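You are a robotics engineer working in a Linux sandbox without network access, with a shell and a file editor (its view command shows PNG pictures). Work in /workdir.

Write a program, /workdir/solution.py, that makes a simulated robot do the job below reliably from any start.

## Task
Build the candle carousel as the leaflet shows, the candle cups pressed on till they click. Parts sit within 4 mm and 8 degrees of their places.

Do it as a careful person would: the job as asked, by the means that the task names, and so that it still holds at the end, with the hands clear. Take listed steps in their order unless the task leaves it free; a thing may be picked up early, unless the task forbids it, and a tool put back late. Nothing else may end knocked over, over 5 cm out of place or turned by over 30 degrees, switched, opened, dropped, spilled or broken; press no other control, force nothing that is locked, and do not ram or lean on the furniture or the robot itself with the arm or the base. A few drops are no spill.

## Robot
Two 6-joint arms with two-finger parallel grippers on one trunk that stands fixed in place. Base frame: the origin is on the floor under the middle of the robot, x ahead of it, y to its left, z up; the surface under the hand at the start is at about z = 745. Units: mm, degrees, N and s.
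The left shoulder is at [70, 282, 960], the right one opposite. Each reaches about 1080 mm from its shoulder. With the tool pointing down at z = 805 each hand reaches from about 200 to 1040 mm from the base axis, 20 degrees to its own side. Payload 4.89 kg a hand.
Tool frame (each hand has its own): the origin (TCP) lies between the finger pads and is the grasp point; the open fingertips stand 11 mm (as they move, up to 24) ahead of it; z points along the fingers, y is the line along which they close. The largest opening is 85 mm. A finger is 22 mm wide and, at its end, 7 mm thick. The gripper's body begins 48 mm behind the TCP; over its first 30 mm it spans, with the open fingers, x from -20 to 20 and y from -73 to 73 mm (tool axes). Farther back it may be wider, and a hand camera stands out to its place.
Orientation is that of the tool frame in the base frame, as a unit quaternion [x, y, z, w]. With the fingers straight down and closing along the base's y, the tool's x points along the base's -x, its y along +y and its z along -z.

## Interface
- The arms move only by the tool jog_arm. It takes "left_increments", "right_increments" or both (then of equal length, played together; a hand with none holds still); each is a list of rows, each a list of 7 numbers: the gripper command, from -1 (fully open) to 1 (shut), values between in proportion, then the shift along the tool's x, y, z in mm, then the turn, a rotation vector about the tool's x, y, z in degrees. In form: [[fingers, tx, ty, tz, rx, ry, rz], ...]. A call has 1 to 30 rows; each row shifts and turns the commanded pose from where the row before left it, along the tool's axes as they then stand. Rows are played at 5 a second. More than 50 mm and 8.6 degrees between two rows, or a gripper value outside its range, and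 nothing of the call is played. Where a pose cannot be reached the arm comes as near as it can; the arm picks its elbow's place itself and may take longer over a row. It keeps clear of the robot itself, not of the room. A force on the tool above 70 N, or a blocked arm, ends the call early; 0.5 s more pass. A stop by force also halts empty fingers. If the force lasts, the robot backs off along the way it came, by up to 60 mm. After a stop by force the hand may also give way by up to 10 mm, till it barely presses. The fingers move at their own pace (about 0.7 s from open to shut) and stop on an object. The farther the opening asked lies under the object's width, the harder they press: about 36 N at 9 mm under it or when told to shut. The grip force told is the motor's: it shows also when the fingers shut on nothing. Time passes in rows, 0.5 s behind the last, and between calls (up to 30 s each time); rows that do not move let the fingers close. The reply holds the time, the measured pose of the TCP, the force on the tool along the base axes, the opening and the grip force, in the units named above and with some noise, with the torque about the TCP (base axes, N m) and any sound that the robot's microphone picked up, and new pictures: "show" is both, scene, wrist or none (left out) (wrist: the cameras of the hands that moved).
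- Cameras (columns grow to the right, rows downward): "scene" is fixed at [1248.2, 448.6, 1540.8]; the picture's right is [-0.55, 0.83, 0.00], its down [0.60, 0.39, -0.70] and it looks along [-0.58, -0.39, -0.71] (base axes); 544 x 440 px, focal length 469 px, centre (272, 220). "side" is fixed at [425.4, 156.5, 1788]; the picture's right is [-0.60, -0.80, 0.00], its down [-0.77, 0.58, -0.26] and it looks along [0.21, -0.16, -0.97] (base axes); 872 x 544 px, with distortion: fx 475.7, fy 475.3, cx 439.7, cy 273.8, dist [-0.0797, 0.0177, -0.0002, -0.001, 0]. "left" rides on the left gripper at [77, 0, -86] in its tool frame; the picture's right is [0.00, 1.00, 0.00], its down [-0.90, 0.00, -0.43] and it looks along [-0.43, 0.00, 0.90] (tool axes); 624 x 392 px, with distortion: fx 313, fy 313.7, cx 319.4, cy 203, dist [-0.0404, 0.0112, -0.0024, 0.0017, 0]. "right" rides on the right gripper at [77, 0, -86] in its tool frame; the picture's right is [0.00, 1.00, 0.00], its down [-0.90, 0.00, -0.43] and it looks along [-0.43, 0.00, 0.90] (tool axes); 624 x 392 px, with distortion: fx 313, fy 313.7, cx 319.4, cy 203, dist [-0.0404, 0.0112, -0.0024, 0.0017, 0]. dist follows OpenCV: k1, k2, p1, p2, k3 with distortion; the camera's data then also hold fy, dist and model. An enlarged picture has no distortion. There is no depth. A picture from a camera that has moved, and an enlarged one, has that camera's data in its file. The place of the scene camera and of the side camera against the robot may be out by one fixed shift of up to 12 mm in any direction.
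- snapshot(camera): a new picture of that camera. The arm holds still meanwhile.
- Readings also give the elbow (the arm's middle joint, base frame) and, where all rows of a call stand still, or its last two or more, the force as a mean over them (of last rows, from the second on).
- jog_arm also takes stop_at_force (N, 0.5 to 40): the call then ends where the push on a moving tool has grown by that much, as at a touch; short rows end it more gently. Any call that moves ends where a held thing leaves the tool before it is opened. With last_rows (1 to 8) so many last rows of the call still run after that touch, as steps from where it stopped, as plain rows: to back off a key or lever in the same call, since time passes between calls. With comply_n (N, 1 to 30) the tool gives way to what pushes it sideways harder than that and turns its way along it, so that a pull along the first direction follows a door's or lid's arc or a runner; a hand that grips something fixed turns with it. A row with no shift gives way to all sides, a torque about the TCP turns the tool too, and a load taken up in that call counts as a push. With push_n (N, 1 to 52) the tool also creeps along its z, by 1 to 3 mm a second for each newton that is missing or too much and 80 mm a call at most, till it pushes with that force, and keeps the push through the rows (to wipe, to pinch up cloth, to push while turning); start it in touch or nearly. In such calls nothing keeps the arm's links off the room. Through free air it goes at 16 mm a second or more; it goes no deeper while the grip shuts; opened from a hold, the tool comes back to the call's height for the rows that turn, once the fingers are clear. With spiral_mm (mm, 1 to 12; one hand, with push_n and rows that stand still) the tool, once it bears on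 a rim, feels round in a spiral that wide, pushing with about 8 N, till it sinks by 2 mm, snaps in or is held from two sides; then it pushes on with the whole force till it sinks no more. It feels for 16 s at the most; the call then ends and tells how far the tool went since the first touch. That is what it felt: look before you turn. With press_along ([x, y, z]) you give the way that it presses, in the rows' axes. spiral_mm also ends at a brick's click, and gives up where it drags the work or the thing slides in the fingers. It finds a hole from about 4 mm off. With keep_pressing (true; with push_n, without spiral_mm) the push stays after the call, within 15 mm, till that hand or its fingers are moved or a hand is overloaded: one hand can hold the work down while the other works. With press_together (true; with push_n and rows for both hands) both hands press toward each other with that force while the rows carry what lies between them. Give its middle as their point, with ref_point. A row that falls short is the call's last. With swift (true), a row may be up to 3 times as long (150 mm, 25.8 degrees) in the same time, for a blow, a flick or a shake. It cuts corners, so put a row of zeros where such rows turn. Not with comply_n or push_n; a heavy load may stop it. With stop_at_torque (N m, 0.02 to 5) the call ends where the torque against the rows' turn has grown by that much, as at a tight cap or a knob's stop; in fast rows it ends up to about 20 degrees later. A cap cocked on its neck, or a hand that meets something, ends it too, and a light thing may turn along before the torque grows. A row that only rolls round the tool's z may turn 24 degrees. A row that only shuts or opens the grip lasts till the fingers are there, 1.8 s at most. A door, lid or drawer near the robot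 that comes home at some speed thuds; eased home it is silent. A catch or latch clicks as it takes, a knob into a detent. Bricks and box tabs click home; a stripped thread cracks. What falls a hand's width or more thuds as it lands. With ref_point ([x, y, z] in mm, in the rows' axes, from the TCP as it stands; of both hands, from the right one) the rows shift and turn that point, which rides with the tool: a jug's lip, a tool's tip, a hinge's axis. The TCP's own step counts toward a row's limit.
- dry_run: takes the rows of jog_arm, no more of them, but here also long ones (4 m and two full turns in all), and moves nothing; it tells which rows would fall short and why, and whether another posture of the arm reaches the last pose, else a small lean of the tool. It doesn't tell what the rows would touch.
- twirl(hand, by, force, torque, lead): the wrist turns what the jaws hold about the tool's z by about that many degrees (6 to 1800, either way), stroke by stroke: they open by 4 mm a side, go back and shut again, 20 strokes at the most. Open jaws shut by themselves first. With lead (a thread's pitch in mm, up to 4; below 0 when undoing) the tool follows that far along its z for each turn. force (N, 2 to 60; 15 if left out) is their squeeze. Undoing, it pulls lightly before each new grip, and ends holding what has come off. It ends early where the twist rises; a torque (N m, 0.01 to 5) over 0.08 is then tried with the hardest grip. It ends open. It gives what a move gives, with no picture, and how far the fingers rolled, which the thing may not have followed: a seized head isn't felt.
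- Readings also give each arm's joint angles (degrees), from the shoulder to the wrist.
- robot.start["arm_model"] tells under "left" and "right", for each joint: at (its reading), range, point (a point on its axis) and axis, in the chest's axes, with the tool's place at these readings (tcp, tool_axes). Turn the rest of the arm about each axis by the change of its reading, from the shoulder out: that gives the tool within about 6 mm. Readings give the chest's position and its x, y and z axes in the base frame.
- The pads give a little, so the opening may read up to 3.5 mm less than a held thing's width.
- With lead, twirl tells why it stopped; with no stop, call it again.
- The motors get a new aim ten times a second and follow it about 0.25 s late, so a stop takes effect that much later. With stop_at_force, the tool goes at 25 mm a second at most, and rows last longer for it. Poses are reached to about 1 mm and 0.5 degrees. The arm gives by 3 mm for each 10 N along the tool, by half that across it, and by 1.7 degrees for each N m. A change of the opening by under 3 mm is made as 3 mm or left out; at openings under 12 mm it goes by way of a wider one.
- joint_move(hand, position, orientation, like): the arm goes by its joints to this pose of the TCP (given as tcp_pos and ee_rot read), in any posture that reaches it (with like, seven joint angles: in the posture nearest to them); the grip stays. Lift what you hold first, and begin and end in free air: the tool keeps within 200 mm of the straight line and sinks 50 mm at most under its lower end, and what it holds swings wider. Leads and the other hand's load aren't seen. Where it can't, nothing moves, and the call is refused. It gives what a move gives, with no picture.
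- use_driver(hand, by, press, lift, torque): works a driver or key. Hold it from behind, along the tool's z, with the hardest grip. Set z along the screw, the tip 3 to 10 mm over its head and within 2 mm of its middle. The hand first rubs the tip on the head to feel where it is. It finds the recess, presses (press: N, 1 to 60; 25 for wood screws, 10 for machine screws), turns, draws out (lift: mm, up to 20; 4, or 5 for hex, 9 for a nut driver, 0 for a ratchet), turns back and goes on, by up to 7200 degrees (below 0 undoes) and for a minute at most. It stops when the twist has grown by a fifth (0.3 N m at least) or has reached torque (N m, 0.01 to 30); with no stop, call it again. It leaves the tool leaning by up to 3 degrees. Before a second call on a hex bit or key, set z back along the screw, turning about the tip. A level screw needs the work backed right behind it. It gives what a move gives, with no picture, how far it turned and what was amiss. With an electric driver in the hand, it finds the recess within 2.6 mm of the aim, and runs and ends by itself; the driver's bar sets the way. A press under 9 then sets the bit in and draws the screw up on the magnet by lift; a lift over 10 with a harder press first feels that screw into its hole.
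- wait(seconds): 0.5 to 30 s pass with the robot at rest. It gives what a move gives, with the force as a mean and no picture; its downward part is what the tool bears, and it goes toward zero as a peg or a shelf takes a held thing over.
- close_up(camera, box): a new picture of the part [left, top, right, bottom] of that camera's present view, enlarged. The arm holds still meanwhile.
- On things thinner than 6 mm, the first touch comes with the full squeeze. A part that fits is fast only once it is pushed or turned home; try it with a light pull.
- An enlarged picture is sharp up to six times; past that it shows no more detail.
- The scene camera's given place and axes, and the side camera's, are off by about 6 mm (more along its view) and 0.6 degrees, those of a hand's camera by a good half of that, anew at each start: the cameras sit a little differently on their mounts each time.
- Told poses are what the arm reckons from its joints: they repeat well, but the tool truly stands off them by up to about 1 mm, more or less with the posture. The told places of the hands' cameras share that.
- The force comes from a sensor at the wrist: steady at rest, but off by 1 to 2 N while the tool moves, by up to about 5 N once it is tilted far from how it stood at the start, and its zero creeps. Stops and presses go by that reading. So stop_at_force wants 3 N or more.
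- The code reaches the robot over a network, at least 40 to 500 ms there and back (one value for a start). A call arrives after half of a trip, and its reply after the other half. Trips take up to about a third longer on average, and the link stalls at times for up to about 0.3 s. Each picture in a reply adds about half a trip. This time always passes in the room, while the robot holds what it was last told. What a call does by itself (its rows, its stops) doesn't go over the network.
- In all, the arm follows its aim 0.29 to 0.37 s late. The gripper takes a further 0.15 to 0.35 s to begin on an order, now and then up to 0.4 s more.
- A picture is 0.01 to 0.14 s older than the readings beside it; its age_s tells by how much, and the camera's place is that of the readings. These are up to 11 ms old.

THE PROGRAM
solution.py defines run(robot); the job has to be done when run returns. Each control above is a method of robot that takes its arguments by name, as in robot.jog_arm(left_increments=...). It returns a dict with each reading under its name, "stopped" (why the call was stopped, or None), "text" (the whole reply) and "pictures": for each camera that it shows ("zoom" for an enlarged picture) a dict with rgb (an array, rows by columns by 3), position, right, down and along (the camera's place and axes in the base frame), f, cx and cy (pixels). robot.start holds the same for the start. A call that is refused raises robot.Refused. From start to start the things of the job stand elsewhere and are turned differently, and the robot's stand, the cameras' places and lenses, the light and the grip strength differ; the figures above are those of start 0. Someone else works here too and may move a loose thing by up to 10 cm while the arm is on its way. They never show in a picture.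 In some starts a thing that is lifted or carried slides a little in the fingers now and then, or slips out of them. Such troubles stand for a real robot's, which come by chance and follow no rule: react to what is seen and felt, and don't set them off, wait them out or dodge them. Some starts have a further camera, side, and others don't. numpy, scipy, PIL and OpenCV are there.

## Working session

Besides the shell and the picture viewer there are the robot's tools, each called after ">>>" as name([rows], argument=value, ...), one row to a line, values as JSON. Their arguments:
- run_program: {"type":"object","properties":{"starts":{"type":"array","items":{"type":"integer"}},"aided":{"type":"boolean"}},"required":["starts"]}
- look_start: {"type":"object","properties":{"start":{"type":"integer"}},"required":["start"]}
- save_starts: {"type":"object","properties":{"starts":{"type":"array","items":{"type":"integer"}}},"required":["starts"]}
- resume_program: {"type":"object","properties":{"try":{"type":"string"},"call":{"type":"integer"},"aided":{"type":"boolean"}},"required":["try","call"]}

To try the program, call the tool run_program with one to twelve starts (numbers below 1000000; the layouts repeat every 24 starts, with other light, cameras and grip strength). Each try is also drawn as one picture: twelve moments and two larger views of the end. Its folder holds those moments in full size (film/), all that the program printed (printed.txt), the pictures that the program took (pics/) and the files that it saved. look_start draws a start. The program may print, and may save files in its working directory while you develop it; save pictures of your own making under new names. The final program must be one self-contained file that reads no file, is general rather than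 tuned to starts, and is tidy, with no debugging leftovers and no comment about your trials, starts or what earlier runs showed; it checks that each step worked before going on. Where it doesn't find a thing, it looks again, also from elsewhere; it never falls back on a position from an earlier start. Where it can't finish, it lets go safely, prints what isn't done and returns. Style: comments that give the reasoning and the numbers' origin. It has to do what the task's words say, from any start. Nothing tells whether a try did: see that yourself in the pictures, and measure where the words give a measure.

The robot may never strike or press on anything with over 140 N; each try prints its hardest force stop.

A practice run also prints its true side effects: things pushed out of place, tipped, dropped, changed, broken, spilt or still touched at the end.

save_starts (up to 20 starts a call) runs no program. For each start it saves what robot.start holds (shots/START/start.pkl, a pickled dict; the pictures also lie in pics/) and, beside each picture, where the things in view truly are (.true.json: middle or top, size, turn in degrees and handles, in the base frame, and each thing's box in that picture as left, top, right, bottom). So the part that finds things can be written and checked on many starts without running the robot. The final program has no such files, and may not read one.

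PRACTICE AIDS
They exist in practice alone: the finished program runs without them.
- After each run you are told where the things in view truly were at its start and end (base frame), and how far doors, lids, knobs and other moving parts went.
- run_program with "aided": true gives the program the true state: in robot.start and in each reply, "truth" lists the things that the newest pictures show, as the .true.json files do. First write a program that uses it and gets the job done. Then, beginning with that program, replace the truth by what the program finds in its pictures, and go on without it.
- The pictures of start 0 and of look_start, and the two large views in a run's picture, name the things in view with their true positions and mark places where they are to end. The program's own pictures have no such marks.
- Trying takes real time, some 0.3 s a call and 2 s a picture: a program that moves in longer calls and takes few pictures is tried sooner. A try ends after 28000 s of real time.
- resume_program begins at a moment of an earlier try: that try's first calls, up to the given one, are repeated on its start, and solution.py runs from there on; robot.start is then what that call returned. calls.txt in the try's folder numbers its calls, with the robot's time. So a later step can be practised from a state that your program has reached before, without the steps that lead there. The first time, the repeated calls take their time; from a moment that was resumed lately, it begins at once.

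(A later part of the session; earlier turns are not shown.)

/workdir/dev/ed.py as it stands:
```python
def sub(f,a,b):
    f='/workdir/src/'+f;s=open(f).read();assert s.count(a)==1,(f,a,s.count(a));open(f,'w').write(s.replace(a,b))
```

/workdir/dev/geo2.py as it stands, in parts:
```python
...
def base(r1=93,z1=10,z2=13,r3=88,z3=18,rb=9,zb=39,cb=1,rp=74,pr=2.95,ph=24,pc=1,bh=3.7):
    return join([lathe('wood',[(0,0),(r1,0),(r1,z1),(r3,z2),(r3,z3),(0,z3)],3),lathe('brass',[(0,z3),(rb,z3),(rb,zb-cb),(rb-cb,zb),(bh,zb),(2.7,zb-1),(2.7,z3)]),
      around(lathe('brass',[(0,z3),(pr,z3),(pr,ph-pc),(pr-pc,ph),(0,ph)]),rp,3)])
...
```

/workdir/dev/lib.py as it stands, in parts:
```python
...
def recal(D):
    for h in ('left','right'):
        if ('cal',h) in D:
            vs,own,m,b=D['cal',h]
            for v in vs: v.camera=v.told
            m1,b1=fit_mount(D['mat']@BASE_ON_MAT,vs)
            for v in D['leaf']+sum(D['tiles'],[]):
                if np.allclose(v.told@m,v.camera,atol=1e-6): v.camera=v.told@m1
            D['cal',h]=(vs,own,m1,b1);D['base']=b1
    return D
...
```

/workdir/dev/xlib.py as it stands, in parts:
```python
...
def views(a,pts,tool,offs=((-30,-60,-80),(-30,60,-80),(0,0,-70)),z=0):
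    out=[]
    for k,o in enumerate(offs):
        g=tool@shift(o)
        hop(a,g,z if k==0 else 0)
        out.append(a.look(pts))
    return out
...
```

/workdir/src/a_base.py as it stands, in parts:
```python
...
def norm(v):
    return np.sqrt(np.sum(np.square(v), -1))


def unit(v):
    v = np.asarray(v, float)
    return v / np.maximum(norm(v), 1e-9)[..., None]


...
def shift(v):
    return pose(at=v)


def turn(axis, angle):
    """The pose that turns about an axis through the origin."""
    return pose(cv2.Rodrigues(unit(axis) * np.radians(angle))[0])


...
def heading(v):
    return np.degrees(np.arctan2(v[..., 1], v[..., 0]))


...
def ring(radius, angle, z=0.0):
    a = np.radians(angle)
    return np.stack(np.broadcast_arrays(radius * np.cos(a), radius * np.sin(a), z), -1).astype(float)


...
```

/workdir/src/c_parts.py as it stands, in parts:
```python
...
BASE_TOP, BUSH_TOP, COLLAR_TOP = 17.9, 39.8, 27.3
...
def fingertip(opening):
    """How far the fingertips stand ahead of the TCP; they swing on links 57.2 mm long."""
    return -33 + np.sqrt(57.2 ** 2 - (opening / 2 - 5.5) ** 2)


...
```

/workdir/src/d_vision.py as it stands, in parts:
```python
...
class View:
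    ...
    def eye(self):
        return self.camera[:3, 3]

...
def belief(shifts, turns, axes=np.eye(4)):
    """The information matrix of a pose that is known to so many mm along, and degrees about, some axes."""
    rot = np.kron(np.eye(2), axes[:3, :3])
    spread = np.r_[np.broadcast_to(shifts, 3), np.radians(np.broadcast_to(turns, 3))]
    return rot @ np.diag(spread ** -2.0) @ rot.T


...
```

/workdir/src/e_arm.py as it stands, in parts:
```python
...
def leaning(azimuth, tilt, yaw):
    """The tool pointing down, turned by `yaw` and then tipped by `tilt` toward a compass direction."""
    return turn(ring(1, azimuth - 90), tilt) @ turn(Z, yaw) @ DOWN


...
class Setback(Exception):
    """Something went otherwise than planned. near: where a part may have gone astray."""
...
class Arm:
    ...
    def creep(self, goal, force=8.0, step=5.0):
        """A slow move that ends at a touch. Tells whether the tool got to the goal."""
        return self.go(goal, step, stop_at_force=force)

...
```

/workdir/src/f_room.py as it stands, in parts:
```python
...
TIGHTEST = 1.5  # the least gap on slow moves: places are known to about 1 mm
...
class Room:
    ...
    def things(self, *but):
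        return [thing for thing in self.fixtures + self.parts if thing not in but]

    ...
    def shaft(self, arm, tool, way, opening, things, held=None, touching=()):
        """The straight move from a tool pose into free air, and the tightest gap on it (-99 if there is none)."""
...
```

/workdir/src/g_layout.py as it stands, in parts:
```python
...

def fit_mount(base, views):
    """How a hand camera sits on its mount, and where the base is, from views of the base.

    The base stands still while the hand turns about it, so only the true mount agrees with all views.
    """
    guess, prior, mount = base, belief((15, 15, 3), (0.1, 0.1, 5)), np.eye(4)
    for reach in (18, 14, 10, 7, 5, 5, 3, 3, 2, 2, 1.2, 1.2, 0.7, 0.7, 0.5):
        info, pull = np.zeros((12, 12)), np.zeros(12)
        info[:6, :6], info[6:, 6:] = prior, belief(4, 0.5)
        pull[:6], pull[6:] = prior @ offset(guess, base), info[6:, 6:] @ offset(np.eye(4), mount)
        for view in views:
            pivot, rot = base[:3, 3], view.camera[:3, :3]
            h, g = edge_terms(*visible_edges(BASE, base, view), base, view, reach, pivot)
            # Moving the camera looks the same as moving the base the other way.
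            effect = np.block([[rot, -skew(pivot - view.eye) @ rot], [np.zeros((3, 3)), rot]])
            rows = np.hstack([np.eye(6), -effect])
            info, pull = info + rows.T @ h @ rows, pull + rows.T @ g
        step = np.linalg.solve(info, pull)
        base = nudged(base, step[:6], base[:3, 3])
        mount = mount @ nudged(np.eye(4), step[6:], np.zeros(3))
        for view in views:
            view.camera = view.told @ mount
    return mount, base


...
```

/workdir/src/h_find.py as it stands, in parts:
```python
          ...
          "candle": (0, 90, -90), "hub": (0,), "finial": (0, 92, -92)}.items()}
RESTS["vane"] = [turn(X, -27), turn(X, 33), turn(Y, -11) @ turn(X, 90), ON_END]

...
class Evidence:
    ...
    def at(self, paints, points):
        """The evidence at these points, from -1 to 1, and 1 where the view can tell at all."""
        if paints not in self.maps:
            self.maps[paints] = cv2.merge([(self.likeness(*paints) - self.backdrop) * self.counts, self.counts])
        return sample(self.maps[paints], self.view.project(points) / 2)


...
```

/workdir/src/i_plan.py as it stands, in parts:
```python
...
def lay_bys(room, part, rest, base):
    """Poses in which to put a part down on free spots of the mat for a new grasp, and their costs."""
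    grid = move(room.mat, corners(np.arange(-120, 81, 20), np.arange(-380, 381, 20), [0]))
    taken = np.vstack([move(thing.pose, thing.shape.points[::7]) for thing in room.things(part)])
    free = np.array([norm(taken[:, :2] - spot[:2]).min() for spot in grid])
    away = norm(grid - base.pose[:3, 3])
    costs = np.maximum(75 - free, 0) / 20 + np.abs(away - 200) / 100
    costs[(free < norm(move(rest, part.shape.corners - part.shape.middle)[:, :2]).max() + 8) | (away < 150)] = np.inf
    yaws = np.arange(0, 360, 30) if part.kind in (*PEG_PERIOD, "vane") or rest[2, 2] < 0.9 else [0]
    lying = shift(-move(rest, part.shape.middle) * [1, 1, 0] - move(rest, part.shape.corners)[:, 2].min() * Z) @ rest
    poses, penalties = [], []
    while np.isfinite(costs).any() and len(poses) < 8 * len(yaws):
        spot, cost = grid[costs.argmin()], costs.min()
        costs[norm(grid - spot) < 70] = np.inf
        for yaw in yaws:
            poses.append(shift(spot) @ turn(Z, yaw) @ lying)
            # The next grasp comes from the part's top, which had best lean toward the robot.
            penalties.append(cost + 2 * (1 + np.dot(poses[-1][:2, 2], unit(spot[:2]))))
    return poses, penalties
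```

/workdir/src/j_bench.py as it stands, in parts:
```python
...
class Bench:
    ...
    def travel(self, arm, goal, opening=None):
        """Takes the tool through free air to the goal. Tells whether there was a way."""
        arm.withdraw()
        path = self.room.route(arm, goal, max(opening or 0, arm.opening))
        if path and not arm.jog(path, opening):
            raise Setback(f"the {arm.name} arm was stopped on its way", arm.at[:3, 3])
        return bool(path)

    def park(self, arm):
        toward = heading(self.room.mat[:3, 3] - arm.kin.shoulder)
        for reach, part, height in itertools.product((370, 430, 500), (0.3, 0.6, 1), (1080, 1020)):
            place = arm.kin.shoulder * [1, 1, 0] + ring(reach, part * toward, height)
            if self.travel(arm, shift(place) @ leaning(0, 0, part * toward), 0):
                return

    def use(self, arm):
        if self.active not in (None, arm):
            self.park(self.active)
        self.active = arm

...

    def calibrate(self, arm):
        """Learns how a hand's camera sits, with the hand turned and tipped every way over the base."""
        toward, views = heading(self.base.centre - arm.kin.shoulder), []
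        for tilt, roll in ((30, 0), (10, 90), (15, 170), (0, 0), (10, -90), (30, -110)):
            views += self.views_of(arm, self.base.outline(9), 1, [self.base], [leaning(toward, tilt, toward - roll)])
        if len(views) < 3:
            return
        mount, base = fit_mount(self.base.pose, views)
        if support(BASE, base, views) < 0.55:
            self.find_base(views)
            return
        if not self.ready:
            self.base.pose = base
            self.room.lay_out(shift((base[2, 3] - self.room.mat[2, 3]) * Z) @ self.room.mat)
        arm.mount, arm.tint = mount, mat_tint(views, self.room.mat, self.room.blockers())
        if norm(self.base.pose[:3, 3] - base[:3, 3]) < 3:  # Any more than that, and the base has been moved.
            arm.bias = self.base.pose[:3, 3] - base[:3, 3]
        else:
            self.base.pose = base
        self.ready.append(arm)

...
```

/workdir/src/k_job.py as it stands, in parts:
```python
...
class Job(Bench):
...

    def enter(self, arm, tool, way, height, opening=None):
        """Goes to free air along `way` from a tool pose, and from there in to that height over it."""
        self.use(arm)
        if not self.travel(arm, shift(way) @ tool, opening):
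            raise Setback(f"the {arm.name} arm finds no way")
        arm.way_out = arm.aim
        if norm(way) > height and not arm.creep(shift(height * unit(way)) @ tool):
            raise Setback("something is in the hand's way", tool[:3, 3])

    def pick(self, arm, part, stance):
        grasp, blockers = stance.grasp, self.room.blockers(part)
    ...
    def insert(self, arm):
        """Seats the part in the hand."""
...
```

```bash
cd /workdir && grep -v creep runs/014_start22/log.txt | cut -c1-200
```

```text
   37    2  calibrated left True [ 0.5 -1.8 -6.2][-0.1  0.1 -0.2] bias [0. 0. 0.] base [810.6  -9.5 754.5][ 0.   0.  -0.1]
   49    2  TOUCH left 0 0 0 lowest model point over base top -0.4406893096578415 [0.  0.1 0.3]
   60    2  TOUCH left 20 0 0 lowest model point over base top -0.22848100995474852 [0.1 0.2 0. ]
   72    3  TOUCH left 35 0 0 lowest model point over base top -0.13289382982611642 [-0.3  0.1  0. ]
   85    3  TOUCH left 20 20 0 lowest model point over base top -0.3641910165616764 [ 0.4 -0.7  0.3]
   96    3  TOUCH left 20 -20 0 lowest model point over base top -0.4145448190007528 [-0.4  1.3  0.9]
  110    3  TOUCH left 20 0 25 lowest model point over base top -1.3668355165625599 [-0.3 -0.2 -0.1]
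  141    3  calibrated right True [ 1.4 -0.2  2. ][-0.5 -0.2  0.2] bias [ 1.3 -0.1  1.3] base [810.6  -9.5 754.5][ 0.   0.  -0.1]
  154    3  TOUCH right 0 0 0 lowest model point over base top 0.6206342325745027 [0.4 0.  0.6]
  165    3  TOUCH right 20 0 0 lowest model point over base top 0.8548593767636703 [ 0.2 -0.3  0.5]
  176    3  TOUCH right 35 0 0 lowest model point over base top 1.150478747970169 [0.3 0.  0.4]
  190    3  TOUCH right 20 20 0 lowest model point over base top 1.0129139723594562 [-0.3  0.   0.9]
  201    3  TOUCH right 20 -20 0 lowest model point over base top 0.7855280102684219 [0.9 0.1 0.9]
  214    3  TOUCH right 20 0 25 lowest model point over base top -0.001348814949210464 [0.  0.4 1.1]
  218    3  > finish 
  221    3  END real 195
```

```bash
cd /workdir && python3 - <<'E'
import sys;sys.path.insert(0,'dev')
from ed import sub
enter='''    def enter(self, arm, tool, way, height, opening=None):
        """Goes to free air along `way` from a tool pose, and from there in to that height over it."""
        self.use(arm)
        if not self.travel(arm, shift(way) @ tool, opening):
            raise Setback(f"the {arm.name} arm finds no way")
        arm.way_out = arm.aim
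        if norm(way) > height and not arm.creep(shift(height * unit(way)) @ tool):
            raise Setback("something is in the hand's way", tool[:3, 3])

'''
sub('k_job.py',enter,'')
f='j_bench.py'
sub(f,'    def park(self, arm):',enter+'    def park(self, arm):')
sub(f,'''        if not self.ready:
            self.base.pose = base
''','''        mount, base = fit_mount(*self.feel(arm, base), views)
        if not self.ready:
            self.base.pose = base
''')
sub(f,"mount, base = fit_mount(self.base.pose, views)","mount, base = fit_mount(self.base.pose, 3, views)")
sub(f,'''    def calibrate(self, arm):''','''    def feel(self, arm, base):
        """The base's pose with its height as a fingertip finds it, and how sure that height is.

        Pictures alone leave a doubt of about 1 mm between the base's height and the camera's.
        """
        toward = heading(base[:3, 3] - arm.kin.shoulder)
        tool = shift(base[:3, 3] + ring(-40, toward, BASE_TOP + fingertip(0))) @ leaning(0, 0, toward)
        way, gap = self.room.shaft(arm, shift(15 * Z) @ tool, Z, 0, self.room.things())
        if gap >= TIGHTEST:
            self.enter(arm, tool, way + 15 * Z, 5, 0)
            if not arm.creep(shift(-5 * Z) @ tool, 3, 1) and abs(arm.at[2, 3] - tool[2, 3]) < 3:
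                return shift((arm.at[2, 3] - tool[2, 3]) * Z) @ base, 0.1
        return base, 3

    def calibrate(self, arm):''')
f='g_layout.py'
sub(f,'def fit_mount(base, views):','def fit_mount(base, doubt, views):')
sub(f,'''so only the true mount agrees with all views.
''','''so only the true mount agrees with all views.
    doubt: how many mm the base's given height may be out.
''')
sub(f,'''belief((15, 15, 3), (0.1, 0.1, 5)), np.eye(4)
''','''belief((15, 15, doubt), (0.1, 0.1, 5)), np.eye(4)
    for view in views:
        view.camera = view.told
''')
sub('h_find.py','RESTS["vane"] = [turn(X, -27),','RESTS["vane"] = [turn(Y, 8) @ turn(X, -27),')
sub('h_find.py','turn(X, 33), turn(Y, -11)','turn(X, 33), turn(Y, -11)')
sub('i_plan.py','''            # The next grasp comes from the part's top, which had best lean toward the robot.
            penalties.append(cost + 2 * (1 + np.dot(poses[-1][:2, 2], unit(spot[:2]))))''','''            # The next grasp comes from the part's top (or its bottom, if that is up), which had best lean toward the robot.
            top = poses[-1][:3, 2] * (1 if rest[2, 2] > -0.5 else -1)
            penalties.append(cost + 2 * (1 + np.dot(top[:2], unit(spot[:2]))))''')
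E
sed -i "s/fit_mount(D\['mat'\]@BASE_ON_MAT,vs)/fit_mount(D['mat']@BASE_ON_MAT,3,vs)/" dev/lib.py
python3 dev/build.py dev/trace.py
```

```text
(no output)
```

>>> run_program(starts=[22,1,8])

```text
start 22: the program ran to its end; ended at 359 s after 183 calls; force stops 0; side effects: none; picture: runs/015_start22/film.png
truly, at the start (base frame, mm): chime candle middle [767.0, 158.0, 782.0], turned 140.0 degrees; chime candle middle [686.0, -83.0, 782.0], turned -107.0 degrees; chime candle middle [879.0, 256.0, 782.0], turned -154.0 degrees; spindle middle [766.0, -144.0, 824.0], turned -90.0 degrees; turntable middle [748.0, 377.0, 766.0], turned 54.0 degrees; fir tree middle [670.0, -126.0, 778.0], turned -151.0 degrees; fir tree middle [670.0, -261.0, 778.0], turned -104.0 degrees; fir tree middle [913.0, -257.0, 778.0], turned -105.0 degrees; fan hub middle [768.0, -334.0, 770.0], turned 22.0 degrees; fan vane middle [665.0, 31.0, 760.0], turned 71.0 degrees; fan vane middle [669.0, 110.0, 760.0], turned -3.0 degrees; fan vane middle [886.0, 357.0, 760.0], turned -176.0 degrees; fan vane middle [871.0, -232.0, 760.0], turned -86.0 degrees; fan vane middle [657.0, -346.0, 760.0], turned 101.0 degrees; fan vane middle [907.0, -377.0, 760.0], turned -57.0 degrees; finial middle [792.0, -428.0, 770.0], turned -120.0 degrees
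truly, at the end (base frame, mm): chime candle middle [767.0, 158.0, 782.0], turned 140.0 degrees; chime candle middle [686.0, -83.0, 782.0], turned -108.0 degrees; chime candle middle [879.0, 256.0, 782.0], turned -154.0 degrees; spindle middle [766.0, -144.0, 824.0], turned -90.0 degrees; turntable middle [748.0, 377.0, 766.0], turned 53.0 degrees; fir tree middle [670.0, -126.0, 778.0], turned -151.0 degrees; fir tree middle [670.0, -261.0, 778.0], turned -104.0 degrees; fir tree middle [913.0, -257.0, 778.0], turned -105.0 degrees; fan hub middle [768.0, -334.0, 770.0], turned 22.0 degrees; fan vane middle [665.0, 31.0, 760.0], turned 71.0 degrees; fan vane middle [669.0, 110.0, 760.0], turned -3.0 degrees; fan vane middle [887.0, 357.0, 760.0], turned -176.0 degrees; fan vane middle [871.0, -232.0, 760.0], turned -86.0 degrees; fan vane middle [657.0, -346.0, 760.0], turned 101.0 degrees; fan vane middle [907.0, -377.0, 760.0], turned -57.0 degrees; finial middle [792.0, -428.0, 770.0], turned -120.0 degrees
or seed in itertools.islice(fresh, 4 + 3 * sum(wanted.get(kind, 0) for kind in kinds)):
                ~~~~~~~~~~~~~~~~^^^^^^^^^^^^^^^^^^^^^^^^^^^^^^^^^^^^^^^^^^^^^^^^^^^^^^^^^^^
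  File "solution.py", line 1300, in <genexpr>
    fresh = (seed for seed in self.seeds(paint, low, high) if not any(
                              ~~~~~~~~~~^^^^^^^^^^^^^^^^^^
  File "solution.py", line 1238, in seeds
    layers = (total[..., 0] + 0.3 * total[..., 1]) / np.maximum(total[..., 1], 1.6) * (points[..., 2] > self.room.floor(points))
              ~~~~~^^^^^^^^
TypeError: 'int' object is not subscriptable

start 1: the program ran to its end; ended at 336 s after 181 calls; force stops 0; side effects: none; picture: runs/015_start1/film.png
truly, at the start (base frame, mm): chime candle middle [766.0, 267.0, 782.0], turned 10.0 degrees; chime candle middle [793.0, 131.0, 782.0], turned 172.0 degrees; chime candle middle [728.0, 161.0, 782.0], turned -169.0 degrees; spindle middle [766.0, -144.0, 824.0], turned -90.0 degrees; turntable middle [680.0, 353.0, 766.0], turned -166.0 degrees; fir tree middle [685.0, 120.0, 778.0], turned 167.0 degrees; fir tree middle [687.0, -221.0, 778.0], turned 44.0 degrees; fir tree middle [732.0, -261.0, 778.0], turned 51.0 degrees; fan hub middle [698.0, -406.0, 770.0], turned -114.0 degrees; fan vane middle [959.0, 272.0, 751.0], turned 78.0 degrees; fan vane middle [869.0, 140.0, 760.0], turned 54.0 degrees; fan vane middle [815.0, 324.0, 760.0], turned 84.0 degrees; fan vane middle [755.0, -308.0, 760.0], turned 0.0 degrees; fan vane middle [862.0, -180.0, 764.0], turned -70.0 degrees; fan vane middle [816.0, -389.0, 760.0], turned 30.0 degrees; finial middle [928.0, -180.0, 770.0], turned 163.0 degrees
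truly, at the end (base frame, mm): chime candle middle [766.0, 267.0, 782.0], turned 10.0 degrees; chime candle middle [793.0, 131.0, 782.0], turned 172.0 degrees; chime candle middle [728.0, 161.0, 782.0], turned -169.0 degrees; spindle middle [766.0, -144.0, 824.0], turned -90.0 degrees; turntable middle [680.0, 353.0, 766.0], turned -166.0 degrees; fir tree middle [685.0, 120.0, 778.0], turned 167.0 degrees; fir tree middle [687.0, -221.0, 778.0], turned 44.0 degrees; fir tree middle [732.0, -261.0, 778.0], turned 51.0 degrees; fan hub middle [698.0, -406.0, 770.0], turned -114.0 degrees; fan vane middle [959.0, 272.0, 751.0], turned 78.0 degrees; fan vane middle [869.0, 140.0, 760.0], turned 54.0 degrees; fan vane middle [815.0, 324.0, 760.0], turned 84.0 degrees; fan vane middle [755.0, -308.0, 760.0], turned 0.0 degrees; fan vane middle [862.0, -180.0, 764.0], turned -70.0 degrees; fan vane middle [816.0, -389.0, 760.0], turned 30.0 degrees; finial middle [928.0, -180.0, 770.0], turned 163.0 degrees
or seed in itertools.islice(fresh, 4 + 3 * sum(wanted.get(kind, 0) for kind in kinds)):
                ~~~~~~~~~~~~~~~~^^^^^^^^^^^^^^^^^^^^^^^^^^^^^^^^^^^^^^^^^^^^^^^^^^^^^^^^^^^
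  File "solution.py", line 1300, in <genexpr>
    fresh = (seed for seed in self.seeds(paint, low, high) if not any(
                              ~~~~~~~~~~^^^^^^^^^^^^^^^^^^
  File "solution.py", line 1238, in seeds
    layers = (total[..., 0] + 0.3 * total[..., 1]) / np.maximum(total[..., 1], 1.6) * (points[..., 2] > self.room.floor(points))
              ~~~~~^^^^^^^^
TypeError: 'int' object is not subscriptable

start 8: the program ran to its end; ended at 926 s after 654 calls; force stops 0; side effects: carousel cup on the floor; picture: runs/015_start8/film.png
truly, at the start (base frame, mm): chime candle middle [830.0, 124.0, 782.0], turned -70.0 degrees; chime candle middle [862.0, 156.0, 782.0], turned -90.0 degrees; chime candle middle [667.0, -91.0, 782.0], turned -43.0 degrees; spindle middle [766.0, -144.0, 824.0], turned -90.0 degrees; turntable middle [668.0, 213.0, 766.0], turned -142.0 degrees; fir tree middle [681.0, 53.0, 778.0], turned -3.0 degrees; fir tree middle [683.0, -222.0, 778.0], turned 86.0 degrees; fir tree middle [758.0, -256.0, 778.0], turned -27.0 degrees; fan hub middle [688.0, -390.0, 770.0], turned -121.0 degrees; fan vane middle [732.0, 361.0, 760.0], turned 65.0 degrees; fan vane middle [797.0, 243.0, 760.0], turned -5.0 degrees; fan vane middle [829.0, 348.0, 760.0], turned -46.0 degrees; fan vane middle [864.0, -160.0, 771.0], turned 0.0 degrees; fan vane middle [632.0, -230.0, 757.0], turned -103.0 degrees; fan vane middle [856.0, -349.0, 760.0], turned 17.0 degrees; finial middle [809.0, -407.0, 770.0], turned 135.0 degrees
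truly, at the end (base frame, mm): chime candle middle [830.0, 124.0, 782.0], turned -70.0 degrees; chime candle middle [862.0, 156.0, 782.0], turned -90.0 degrees; chime candle middle [667.0, -91.0, 782.0], turned -43.0 degrees; spindle middle [766.0, -144.0, 824.0], turned -90.0 degrees; turntable middle [668.0, 213.0, 766.0], turned -142.0 degrees; fir tree middle [681.0, 53.0, 778.0], turned -3.0 degrees; fir tree middle [683.0, -222.0, 778.0], turned 86.0 degrees; fir tree middle [758.0, -256.0, 778.0], turned -27.0 degrees; fan hub middle [688.0, -390.0, 770.0], turned -121.0 degrees; fan vane middle [732.0, 361.0, 760.0], turned 65.0 degrees; fan vane middle [797.0, 243.0, 760.0], turned -5.0 degrees; fan vane middle [829.0, 348.0, 760.0], turned -46.0 degrees; fan vane middle [864.0, -160.0, 771.0], turned 0.0 degrees; fan vane middle [632.0, -230.0, 757.0], turned -103.0 degrees; fan vane middle [856.0, -349.0, 760.0], turned 17.0 degrees; finial middle [809.0, -407.0, 770.0], turned 135.0 degrees
Setback: a cup is no longer where it was.
Setback: the left arm finds no way.
Setback: the left arm finds no way.
Setback: a cup has slipped out of the fingers.
Setback: no cup can be found.
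Setback: no cup can be found.
Setback: no cup can be found.
Setback: a cup is no longer where it was.
Setback: no cup can be found.
Setback: no cup can be found.
Setback: no cup can be found.
Setback: no cup can be found.
Setback: no cup can be found.
Not done, as the tries for the next part are used up. Not in the carousel: 1 x cup, 1 x spindle, 1 x turntable, 3 x tree, 3 x candle, 1 x hub, 6 x vane, 1 x finial.
```

```bash
cd /workdir && cut -c1-260 runs/015_start22/log.txt | head -60 | grep -v '^ *File\|~~'; echo; cut -c1-240 runs/015_start8/log.txt | sed -n '8,75p'
```

```text
    0    2  > get_bearings 
   51    3   creep 3 False off [-0.6 -0.6  4.3 -0.1 -0.3 -0. ] F [-0.2  0.4  0.4] w 0.0
   51    3   calibrated left True [ 0.6 -1.8 -5.5][-0.   0.1 -0.3] bias [0. 0. 0.] base [810.9  -9.4 754. ][0. 0. 0.]
  100    3   creep 3 False off [ 0.2 -0.1  5.5  0.  -0.1  0.1] F [ 0.3 -0.1  0.7] w 0.0
  100    4   calibrated right True [1.3 0.3 1. ][-0.5 -0.2  0.1] bias [ 1.9 -0.1 -0.3] base [810.9  -9.4 754. ][0. 0. 0.]
  182   10   flip [ 816.5 -258.6  890.3] to tilt 81
  182   10   flip [848.5 359.  902.3] to tilt 78
  182   10   flip [ 855.4 -456.4  940.2] to tilt 74
  182   11   flip [841.9 358.3 908.3] to tilt 82
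  182   22   review d001 24 gone [] new ['vane[665  31 760]t27', 'vane[887 357 761]t28', 'vane[670 110 760]t26', 'vane[ 872 -231  761]t27', 'vane[ 908 -376  760]t28', 'vane[ 658 -346  760]t28', 'cup[673 218 765]t1', 'cup[737 285 765]t1', 'candle[880 257 785]t0
  182   22  > fetch cup d002 call 91
  206   22   review d003 3 gone [] new [] moved [] missing {}
  206   22   plan cup[737 284 765]t0 left pitch 15 tip [1.8 0.  8.6] w 21 34 tilts 15 15 target 0 of 3 0.3s
  215   22   creep 6 True off [ 0.3  0.2 -0.1  0.2  0.1 -0.2] F [-0.5 -0.2  0.3] w 34.0
  221   22   hold [ 0.3  0.3  0.3  0.1  0.2 -0. ] sup 0.96 w 20.5 d004
  221   22  > insert left d005 call 104
  226   23   follow base True [-0.1  0.2 -0.   0.   0.   0.1] yaw 0 
  232   23   hold [-0.2 -0.   0.4  0.   0.1 -0. ] sup 0.97 w 20.5 d006
  232   23   follow base True [ 0.6 -0.4  0.  -0.  -0.  -0.2] yaw 0 
  235   23   creep 6 True off [-0.  -0.2  0.2  0.   0.1 -0. ] F [-0.1 -0.5  0. ] w 20.5
  237   23   creep 5 False off [-0.  -0.1 10.2  0.   0.1 -0. ] F [ 0.1  0.  -0.3] w 20.5
  238   23   go True off [-0.3 -0.   7.7] F [-3.8  1.6 12.2] w 20.5
  240   23   go False off [-0.3 -0.   9.4] F [-5.   1.8 17. ] w 20.5
  242   23   go False off [-0.3 -0.1 11.5] F [-7.3  0.9 22.6] w 20.5
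  243   23      TEXT heard: snap
  243   23   go False off [ 0.2 -0.2 11.7] F [-7.6  3.1 26.8] w 20.5
  245   23   go True off [ 0.4 -0.3 -0.3] F [-4.2  1.7 12.4] w 20.5
  251   23  > fetch cup d007 call 122
  259   23   review d008 3 gone [] new [] moved [('cup[642 311 764]t0', [-0.0, 0.0, -1.0, 1.0, 8.0, -2.0])] missing {}
  259   24   plan cup[642 311 764]t0 left pitch 0 tip [-0.   0.   7.5] w 21 34 tilts 0 0 target 0 of 2 0.3s
  268   24   creep 6 True off [-0.3  0.3 -0.1  0.1  0.1  0.2] F [-0.5  0.1 -0.3] w 34.3
  274   24   hold [ 0.6  0.3  0.5  0.1  0.  -0. ] sup 0.98 w 20.5 d009
  274   24  > insert left d010 call 135
  281   24   follow base True [ 0.1 -0.3  0.   0.   0.   0.1] yaw 0 
  287   25   hold [ 0.   0.  -0.1 -0.  -0.2 -0. ] sup 0.95 w 20.5 d011
  287   25   follow base True [ 0.1  0.   0.   0.   0.  -0.1] yaw 0 
  290   25   creep 6 True off [ 0.3 -0.8  0.  -0.1 -0.2  0. ] F [-0.7  0.  -0.5] w 20.5
  292   25   creep 5 False off [ 0.1 -0.8  9.2 -0.1 -0.2  0. ] F [0.1 0.3 0.1] w 20.5
  293   25   go True off [ 0.6 -0.7  6.3] F [-4.7  0.1  9.2] w 20.5
  295   25      TEXT heard: snap
  295   25   go True off [ 0.3 -0.7  6.1] F [-1.7 -0.6 11.4] w 20.5
  296   25   go True off [ 0.3 -0.6  0.1] F [-0.3 -2.9  3.4] w 20.5
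  303   25  > fetch cup d012 call 151
  309   25   review d013 3 gone [] new [] moved [] missing {}
  309   25   plan cup[673 217 765]t0 left pitch 0 tip [-0.   0.   7.5] w 21 34 tilts 0 0 target 0 of 1 0.3s
  317   25   creep 6 True off [ 0.1 -0.7 -0.6  0.   0.4  0.1] F [-0.8  0.5  0.4] w 34.3
  323   25   hold [ 0.3  0.4  0.3 -0.2 -0.   0. ] sup 0.88 w 20.8 d014
  323   25  > insert left d015 call 164
  329   26   follow base True [ 0.4 -0.7 -0.  -0.   0.  -0.1] yaw 0 
  334   26   hold [-0.1 -0.   0.2  0.  -0.2  0. ] sup 0.86 w 20.8 d016
  334   26   follow base True [ 0.2  0.1  0.  -0.   0.   0.1] yaw 0 
  337   26   creep 6 True off [-0.6 -0.2  0.4 -0.  -0.3 -0.2] F [-0.4 -0.4 -0.4] w 20.8
  338   26   creep 5 False off [-0.7 -0.  10.3 -0.1 -0.4 -0.2] F [-0.2  0.6  0.1] w 20.8
  340   26   creep 8 False off [-0.5 -0.2 10.1  0.3 -0.  -0.2] F [-0.1  0.6  0. ] w 20.8
  342   26   go True off [-0.3 -0.3  7.4] F [-2.9  2.2 13.2] w 20.8
  344   26   go False off [-0.4 -0.4  8.8] F [-4.   2.7 19.4] w 20.8
  346   26      TEXT heard: snap
  346   26   go False off [-0.2 -0.4  8.8] F [-5.5  2.4 22.2] w 20.8
  347   26   go True off [-0.1 -0.5 -0.2] F [-2.4  0.7  8.7] w 20.8
  355   26  > fetch spindle d017 call 182

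  168   13   flip [ 715.1 -469.6  912.6] to tilt 71
  168   13   flip [ 629.  -402.7  911.2] to tilt 49
  168   24   review d001 24 gone [] new ['vane[796 244 761]t28', 'vane[ 857 -349  761]t27', 'vane[732 361 761]t28', 'vane[828 349 761]t27', 'vane[ 632 -230  758]t18', 'vane[ 865 -159  771]t2', 'cup[631 370 761]t34', 'cup[651 111 765]t0', 'c
  168   24  > fetch cup d002 call 91
  193   25   review d003 3 gone [] new [] moved [] missing {}
  193   25   plan cup[939 289 765]t0 left pitch 15 tip [1.8 0.  8.6] w 21 34 tilts 15 15 target 0 of 3 0.4s
  200   25   creep 6 True off [-0.3 -0.7  0.6  0.2 -0.1  0.2] F [-0.5 -0.1  0.8] w 33.9
  206   25   hold [-0.5 -0.2  0.1 -0.1 -0.2  0. ] sup 0.97 w 20.8 d004
  206   25  > insert left d005 call 104
  212   26   follow base True [-0.3 -0.  -0.  -0.  -0.  -0. ] yaw 0 
  217   26   hold [-0.  -0.   0.2  0.   0.1 -0. ] sup 0.96 w 20.8 d006
  217   26   follow base True [ 0.2  0.1 -0.   0.  -0.   0.1] yaw 0 
  219   26   creep 6 True off [ 0.2  0.4 -0.2 -0.   0.1  0.1] F [-0.7  0.1  0.8] w 20.8
  221   26   creep 5 False off [ 0.3  0.1  9.5 -0.   0.   0.1] F [ 0.  -0.8  1.4] w 20.8
  223   26   go True off [0.2 0.2 7.1] F [-2.8  0.6 12. ] w 20.8
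  224   26   go False off [0.1 0.3 8.6] F [-4.   0.8 16.4] w 20.8
  225   26      TEXT heard: snap
  225   26   go False off [0.5 0.3 8. ] F [-2.4 -0.7 19.1] w 20.8
  227   26   go True off [ 0.5  0.4 -1. ] F [ 0.8 -2.2  7.6] w 20.8
  233   26  > fetch cup d007 call 121
  239   26   review d008 3 gone [] new [] moved [] missing {}
  239   26   plan cup[651 111 765]t0 left pitch 0 tip [-0.   0.   7.5] w 21 34 tilts 0 0 target 0 of 2 0.3s
  246   26   creep 6 True off [ 0.7 -0.3  0.3  0.1  0.3  0.1] F [-0.5 -0.1 -0.1] w 33.9
  252   27   hold [-0.7 -0.2 -0.5 -0.1 -0.  -0. ] sup 0.98 w 20.8 d009
  252   27  > insert left d010 call 134
  257   27   follow base True [-0.5  0.4  0.  -0.  -0.   0.1] yaw 0 
  262   27   hold [-0.   0.1 -0.  -0.  -0.1  0. ] sup 0.96 w 20.8 d011
  262   27   follow base True [ 0.1 -0.1  0.   0.   0.  -0.1] yaw 0 
  264   27   creep 6 True off [ 0.2  0.1 -0.2 -0.1 -0.2 -0. ] F [ 0.  -0.2 -0.5] w 20.8
  266   27   creep 5 False off [ 0.1 -0.   9.5 -0.1 -0.2 -0. ] F [ 0.  -0.8  0.3] w 20.8
  268   27   go True off [ 0.  -0.   5.7] F [-3.3  0.7 11.1] w 20.8
  269   27      TEXT heard: snap
  269   27   go True off [ 0.3 -0.   5.7] F [-4.6  0.4 12.3] w 20.8
  270   27   go True off [ 0.3 -0.  -0.3] F [-1.9 -0.1  4. ] w 20.8
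  276   27  > fetch cup d012 call 150
  282   28   review d013 3 gone [] new [] moved [] missing {}
  282   28   plan cup[632 370 760]t35 left pitch 0 tip [-0.   0.   7.5] w 21 34 tilts 35 0 target 0 of 1 0.2s
  287   28   !! Setback a cup is no longer where it was
  287   28  > recover a cup is no longer where it was
  291   28   > scan [631.6 370.3 760.3] 130
  296   29    review d014 3 gone ['cup[632 370 760]t35'] new ['cup[618 442 755]t2'] moved [] missing {}
  296   29  > fetch cup d015 call 166
  303   30   review d016 3 gone [] new [] moved [] missing {}
  303   30   plan cup[619 442 756]t0 left pitch 15 tip [6.6 0.  6.3] w 21 34 tilts 15 15 target 0 of 1 0.2s
  303   30   no route left [536.2 434.2 852.7][ -3.  150.    0.8] -> [618.6 429.2 854.7][-121.9 -116.7  -15.6] d017
  303   30   !! Setback the left arm finds no way
  303   30  > recover the left arm finds no way
  303   30  > fetch cup d018 call 172
  303   30   no route left [536.2 434.2 852.7][ -3.  150.    0.8] -> [626.4 369.3 892.6][ -3.3 170.    0.3] d019
  309   30   views 2 of 3
  309   30   review d020 2 gone [] new [] moved [('cup[619 442 755]t0', [0.0, 0.0, -0.0, -0.0, 0.0, -8.0])] missing {}
  309   30   NO PLAN cup[619 442 755]t0 1 0.0s
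  309   31   plan cup[619 442 755]t0 left pitch 30 tip [ 7.7  0.  12.2] w 21 34 tilts 30 30 target 0 of 8 0.3s
  309   31   no route left [385.1 427.4 872.8][ -3.3 170.    0.3] -> [615.7 439.3 847.8][-48.3 143.6  13.1] d021
  309   31   !! Setback the left arm finds no way
  309   31  > recover the left arm finds no way
  309   31  > fetch cup d022 call 176
  317   31   review d023 3 gone [] new [] moved [('cup[619 442 755]t0', [0.0, -0.0, 0.0, 0.0, -0.0, -6.0])] missing {}
  317   31   plan cup[619 442 755]t0 left pitch 15 tip [5.6 0.  6.6] w 21 34 tilts 15 15 target 0 of 1 0.2s
  327   31   creep 6 True off [ 0.4 -0.  -0.7 -0.2  0.1  0.2] F [-0.5 -0.3 -0.3] w 33.6
  333   31      TEXT heard: thud / stopped in row 17 (left hand): the held thing left the tool; the commanded pose is now the measured one
  333   31   !! Setback a cup has slipped out of the fingers
  333   31  > recover a cup has slipped out of the fingers
  333   31   > scan [617.4 430.2 854.7] 130
  333   31    no route left [617.4 430.2 854.7][-123.8 -115.4  -16.2] -> [538.6 395.5 935.8][  3.  150.   -0.8] d024
  337   31       TEXT heard: thud
  339   31    views 2 of 3
  339   32    review d025 2 gone [] new [] moved [] missing {'cup': 1}
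```

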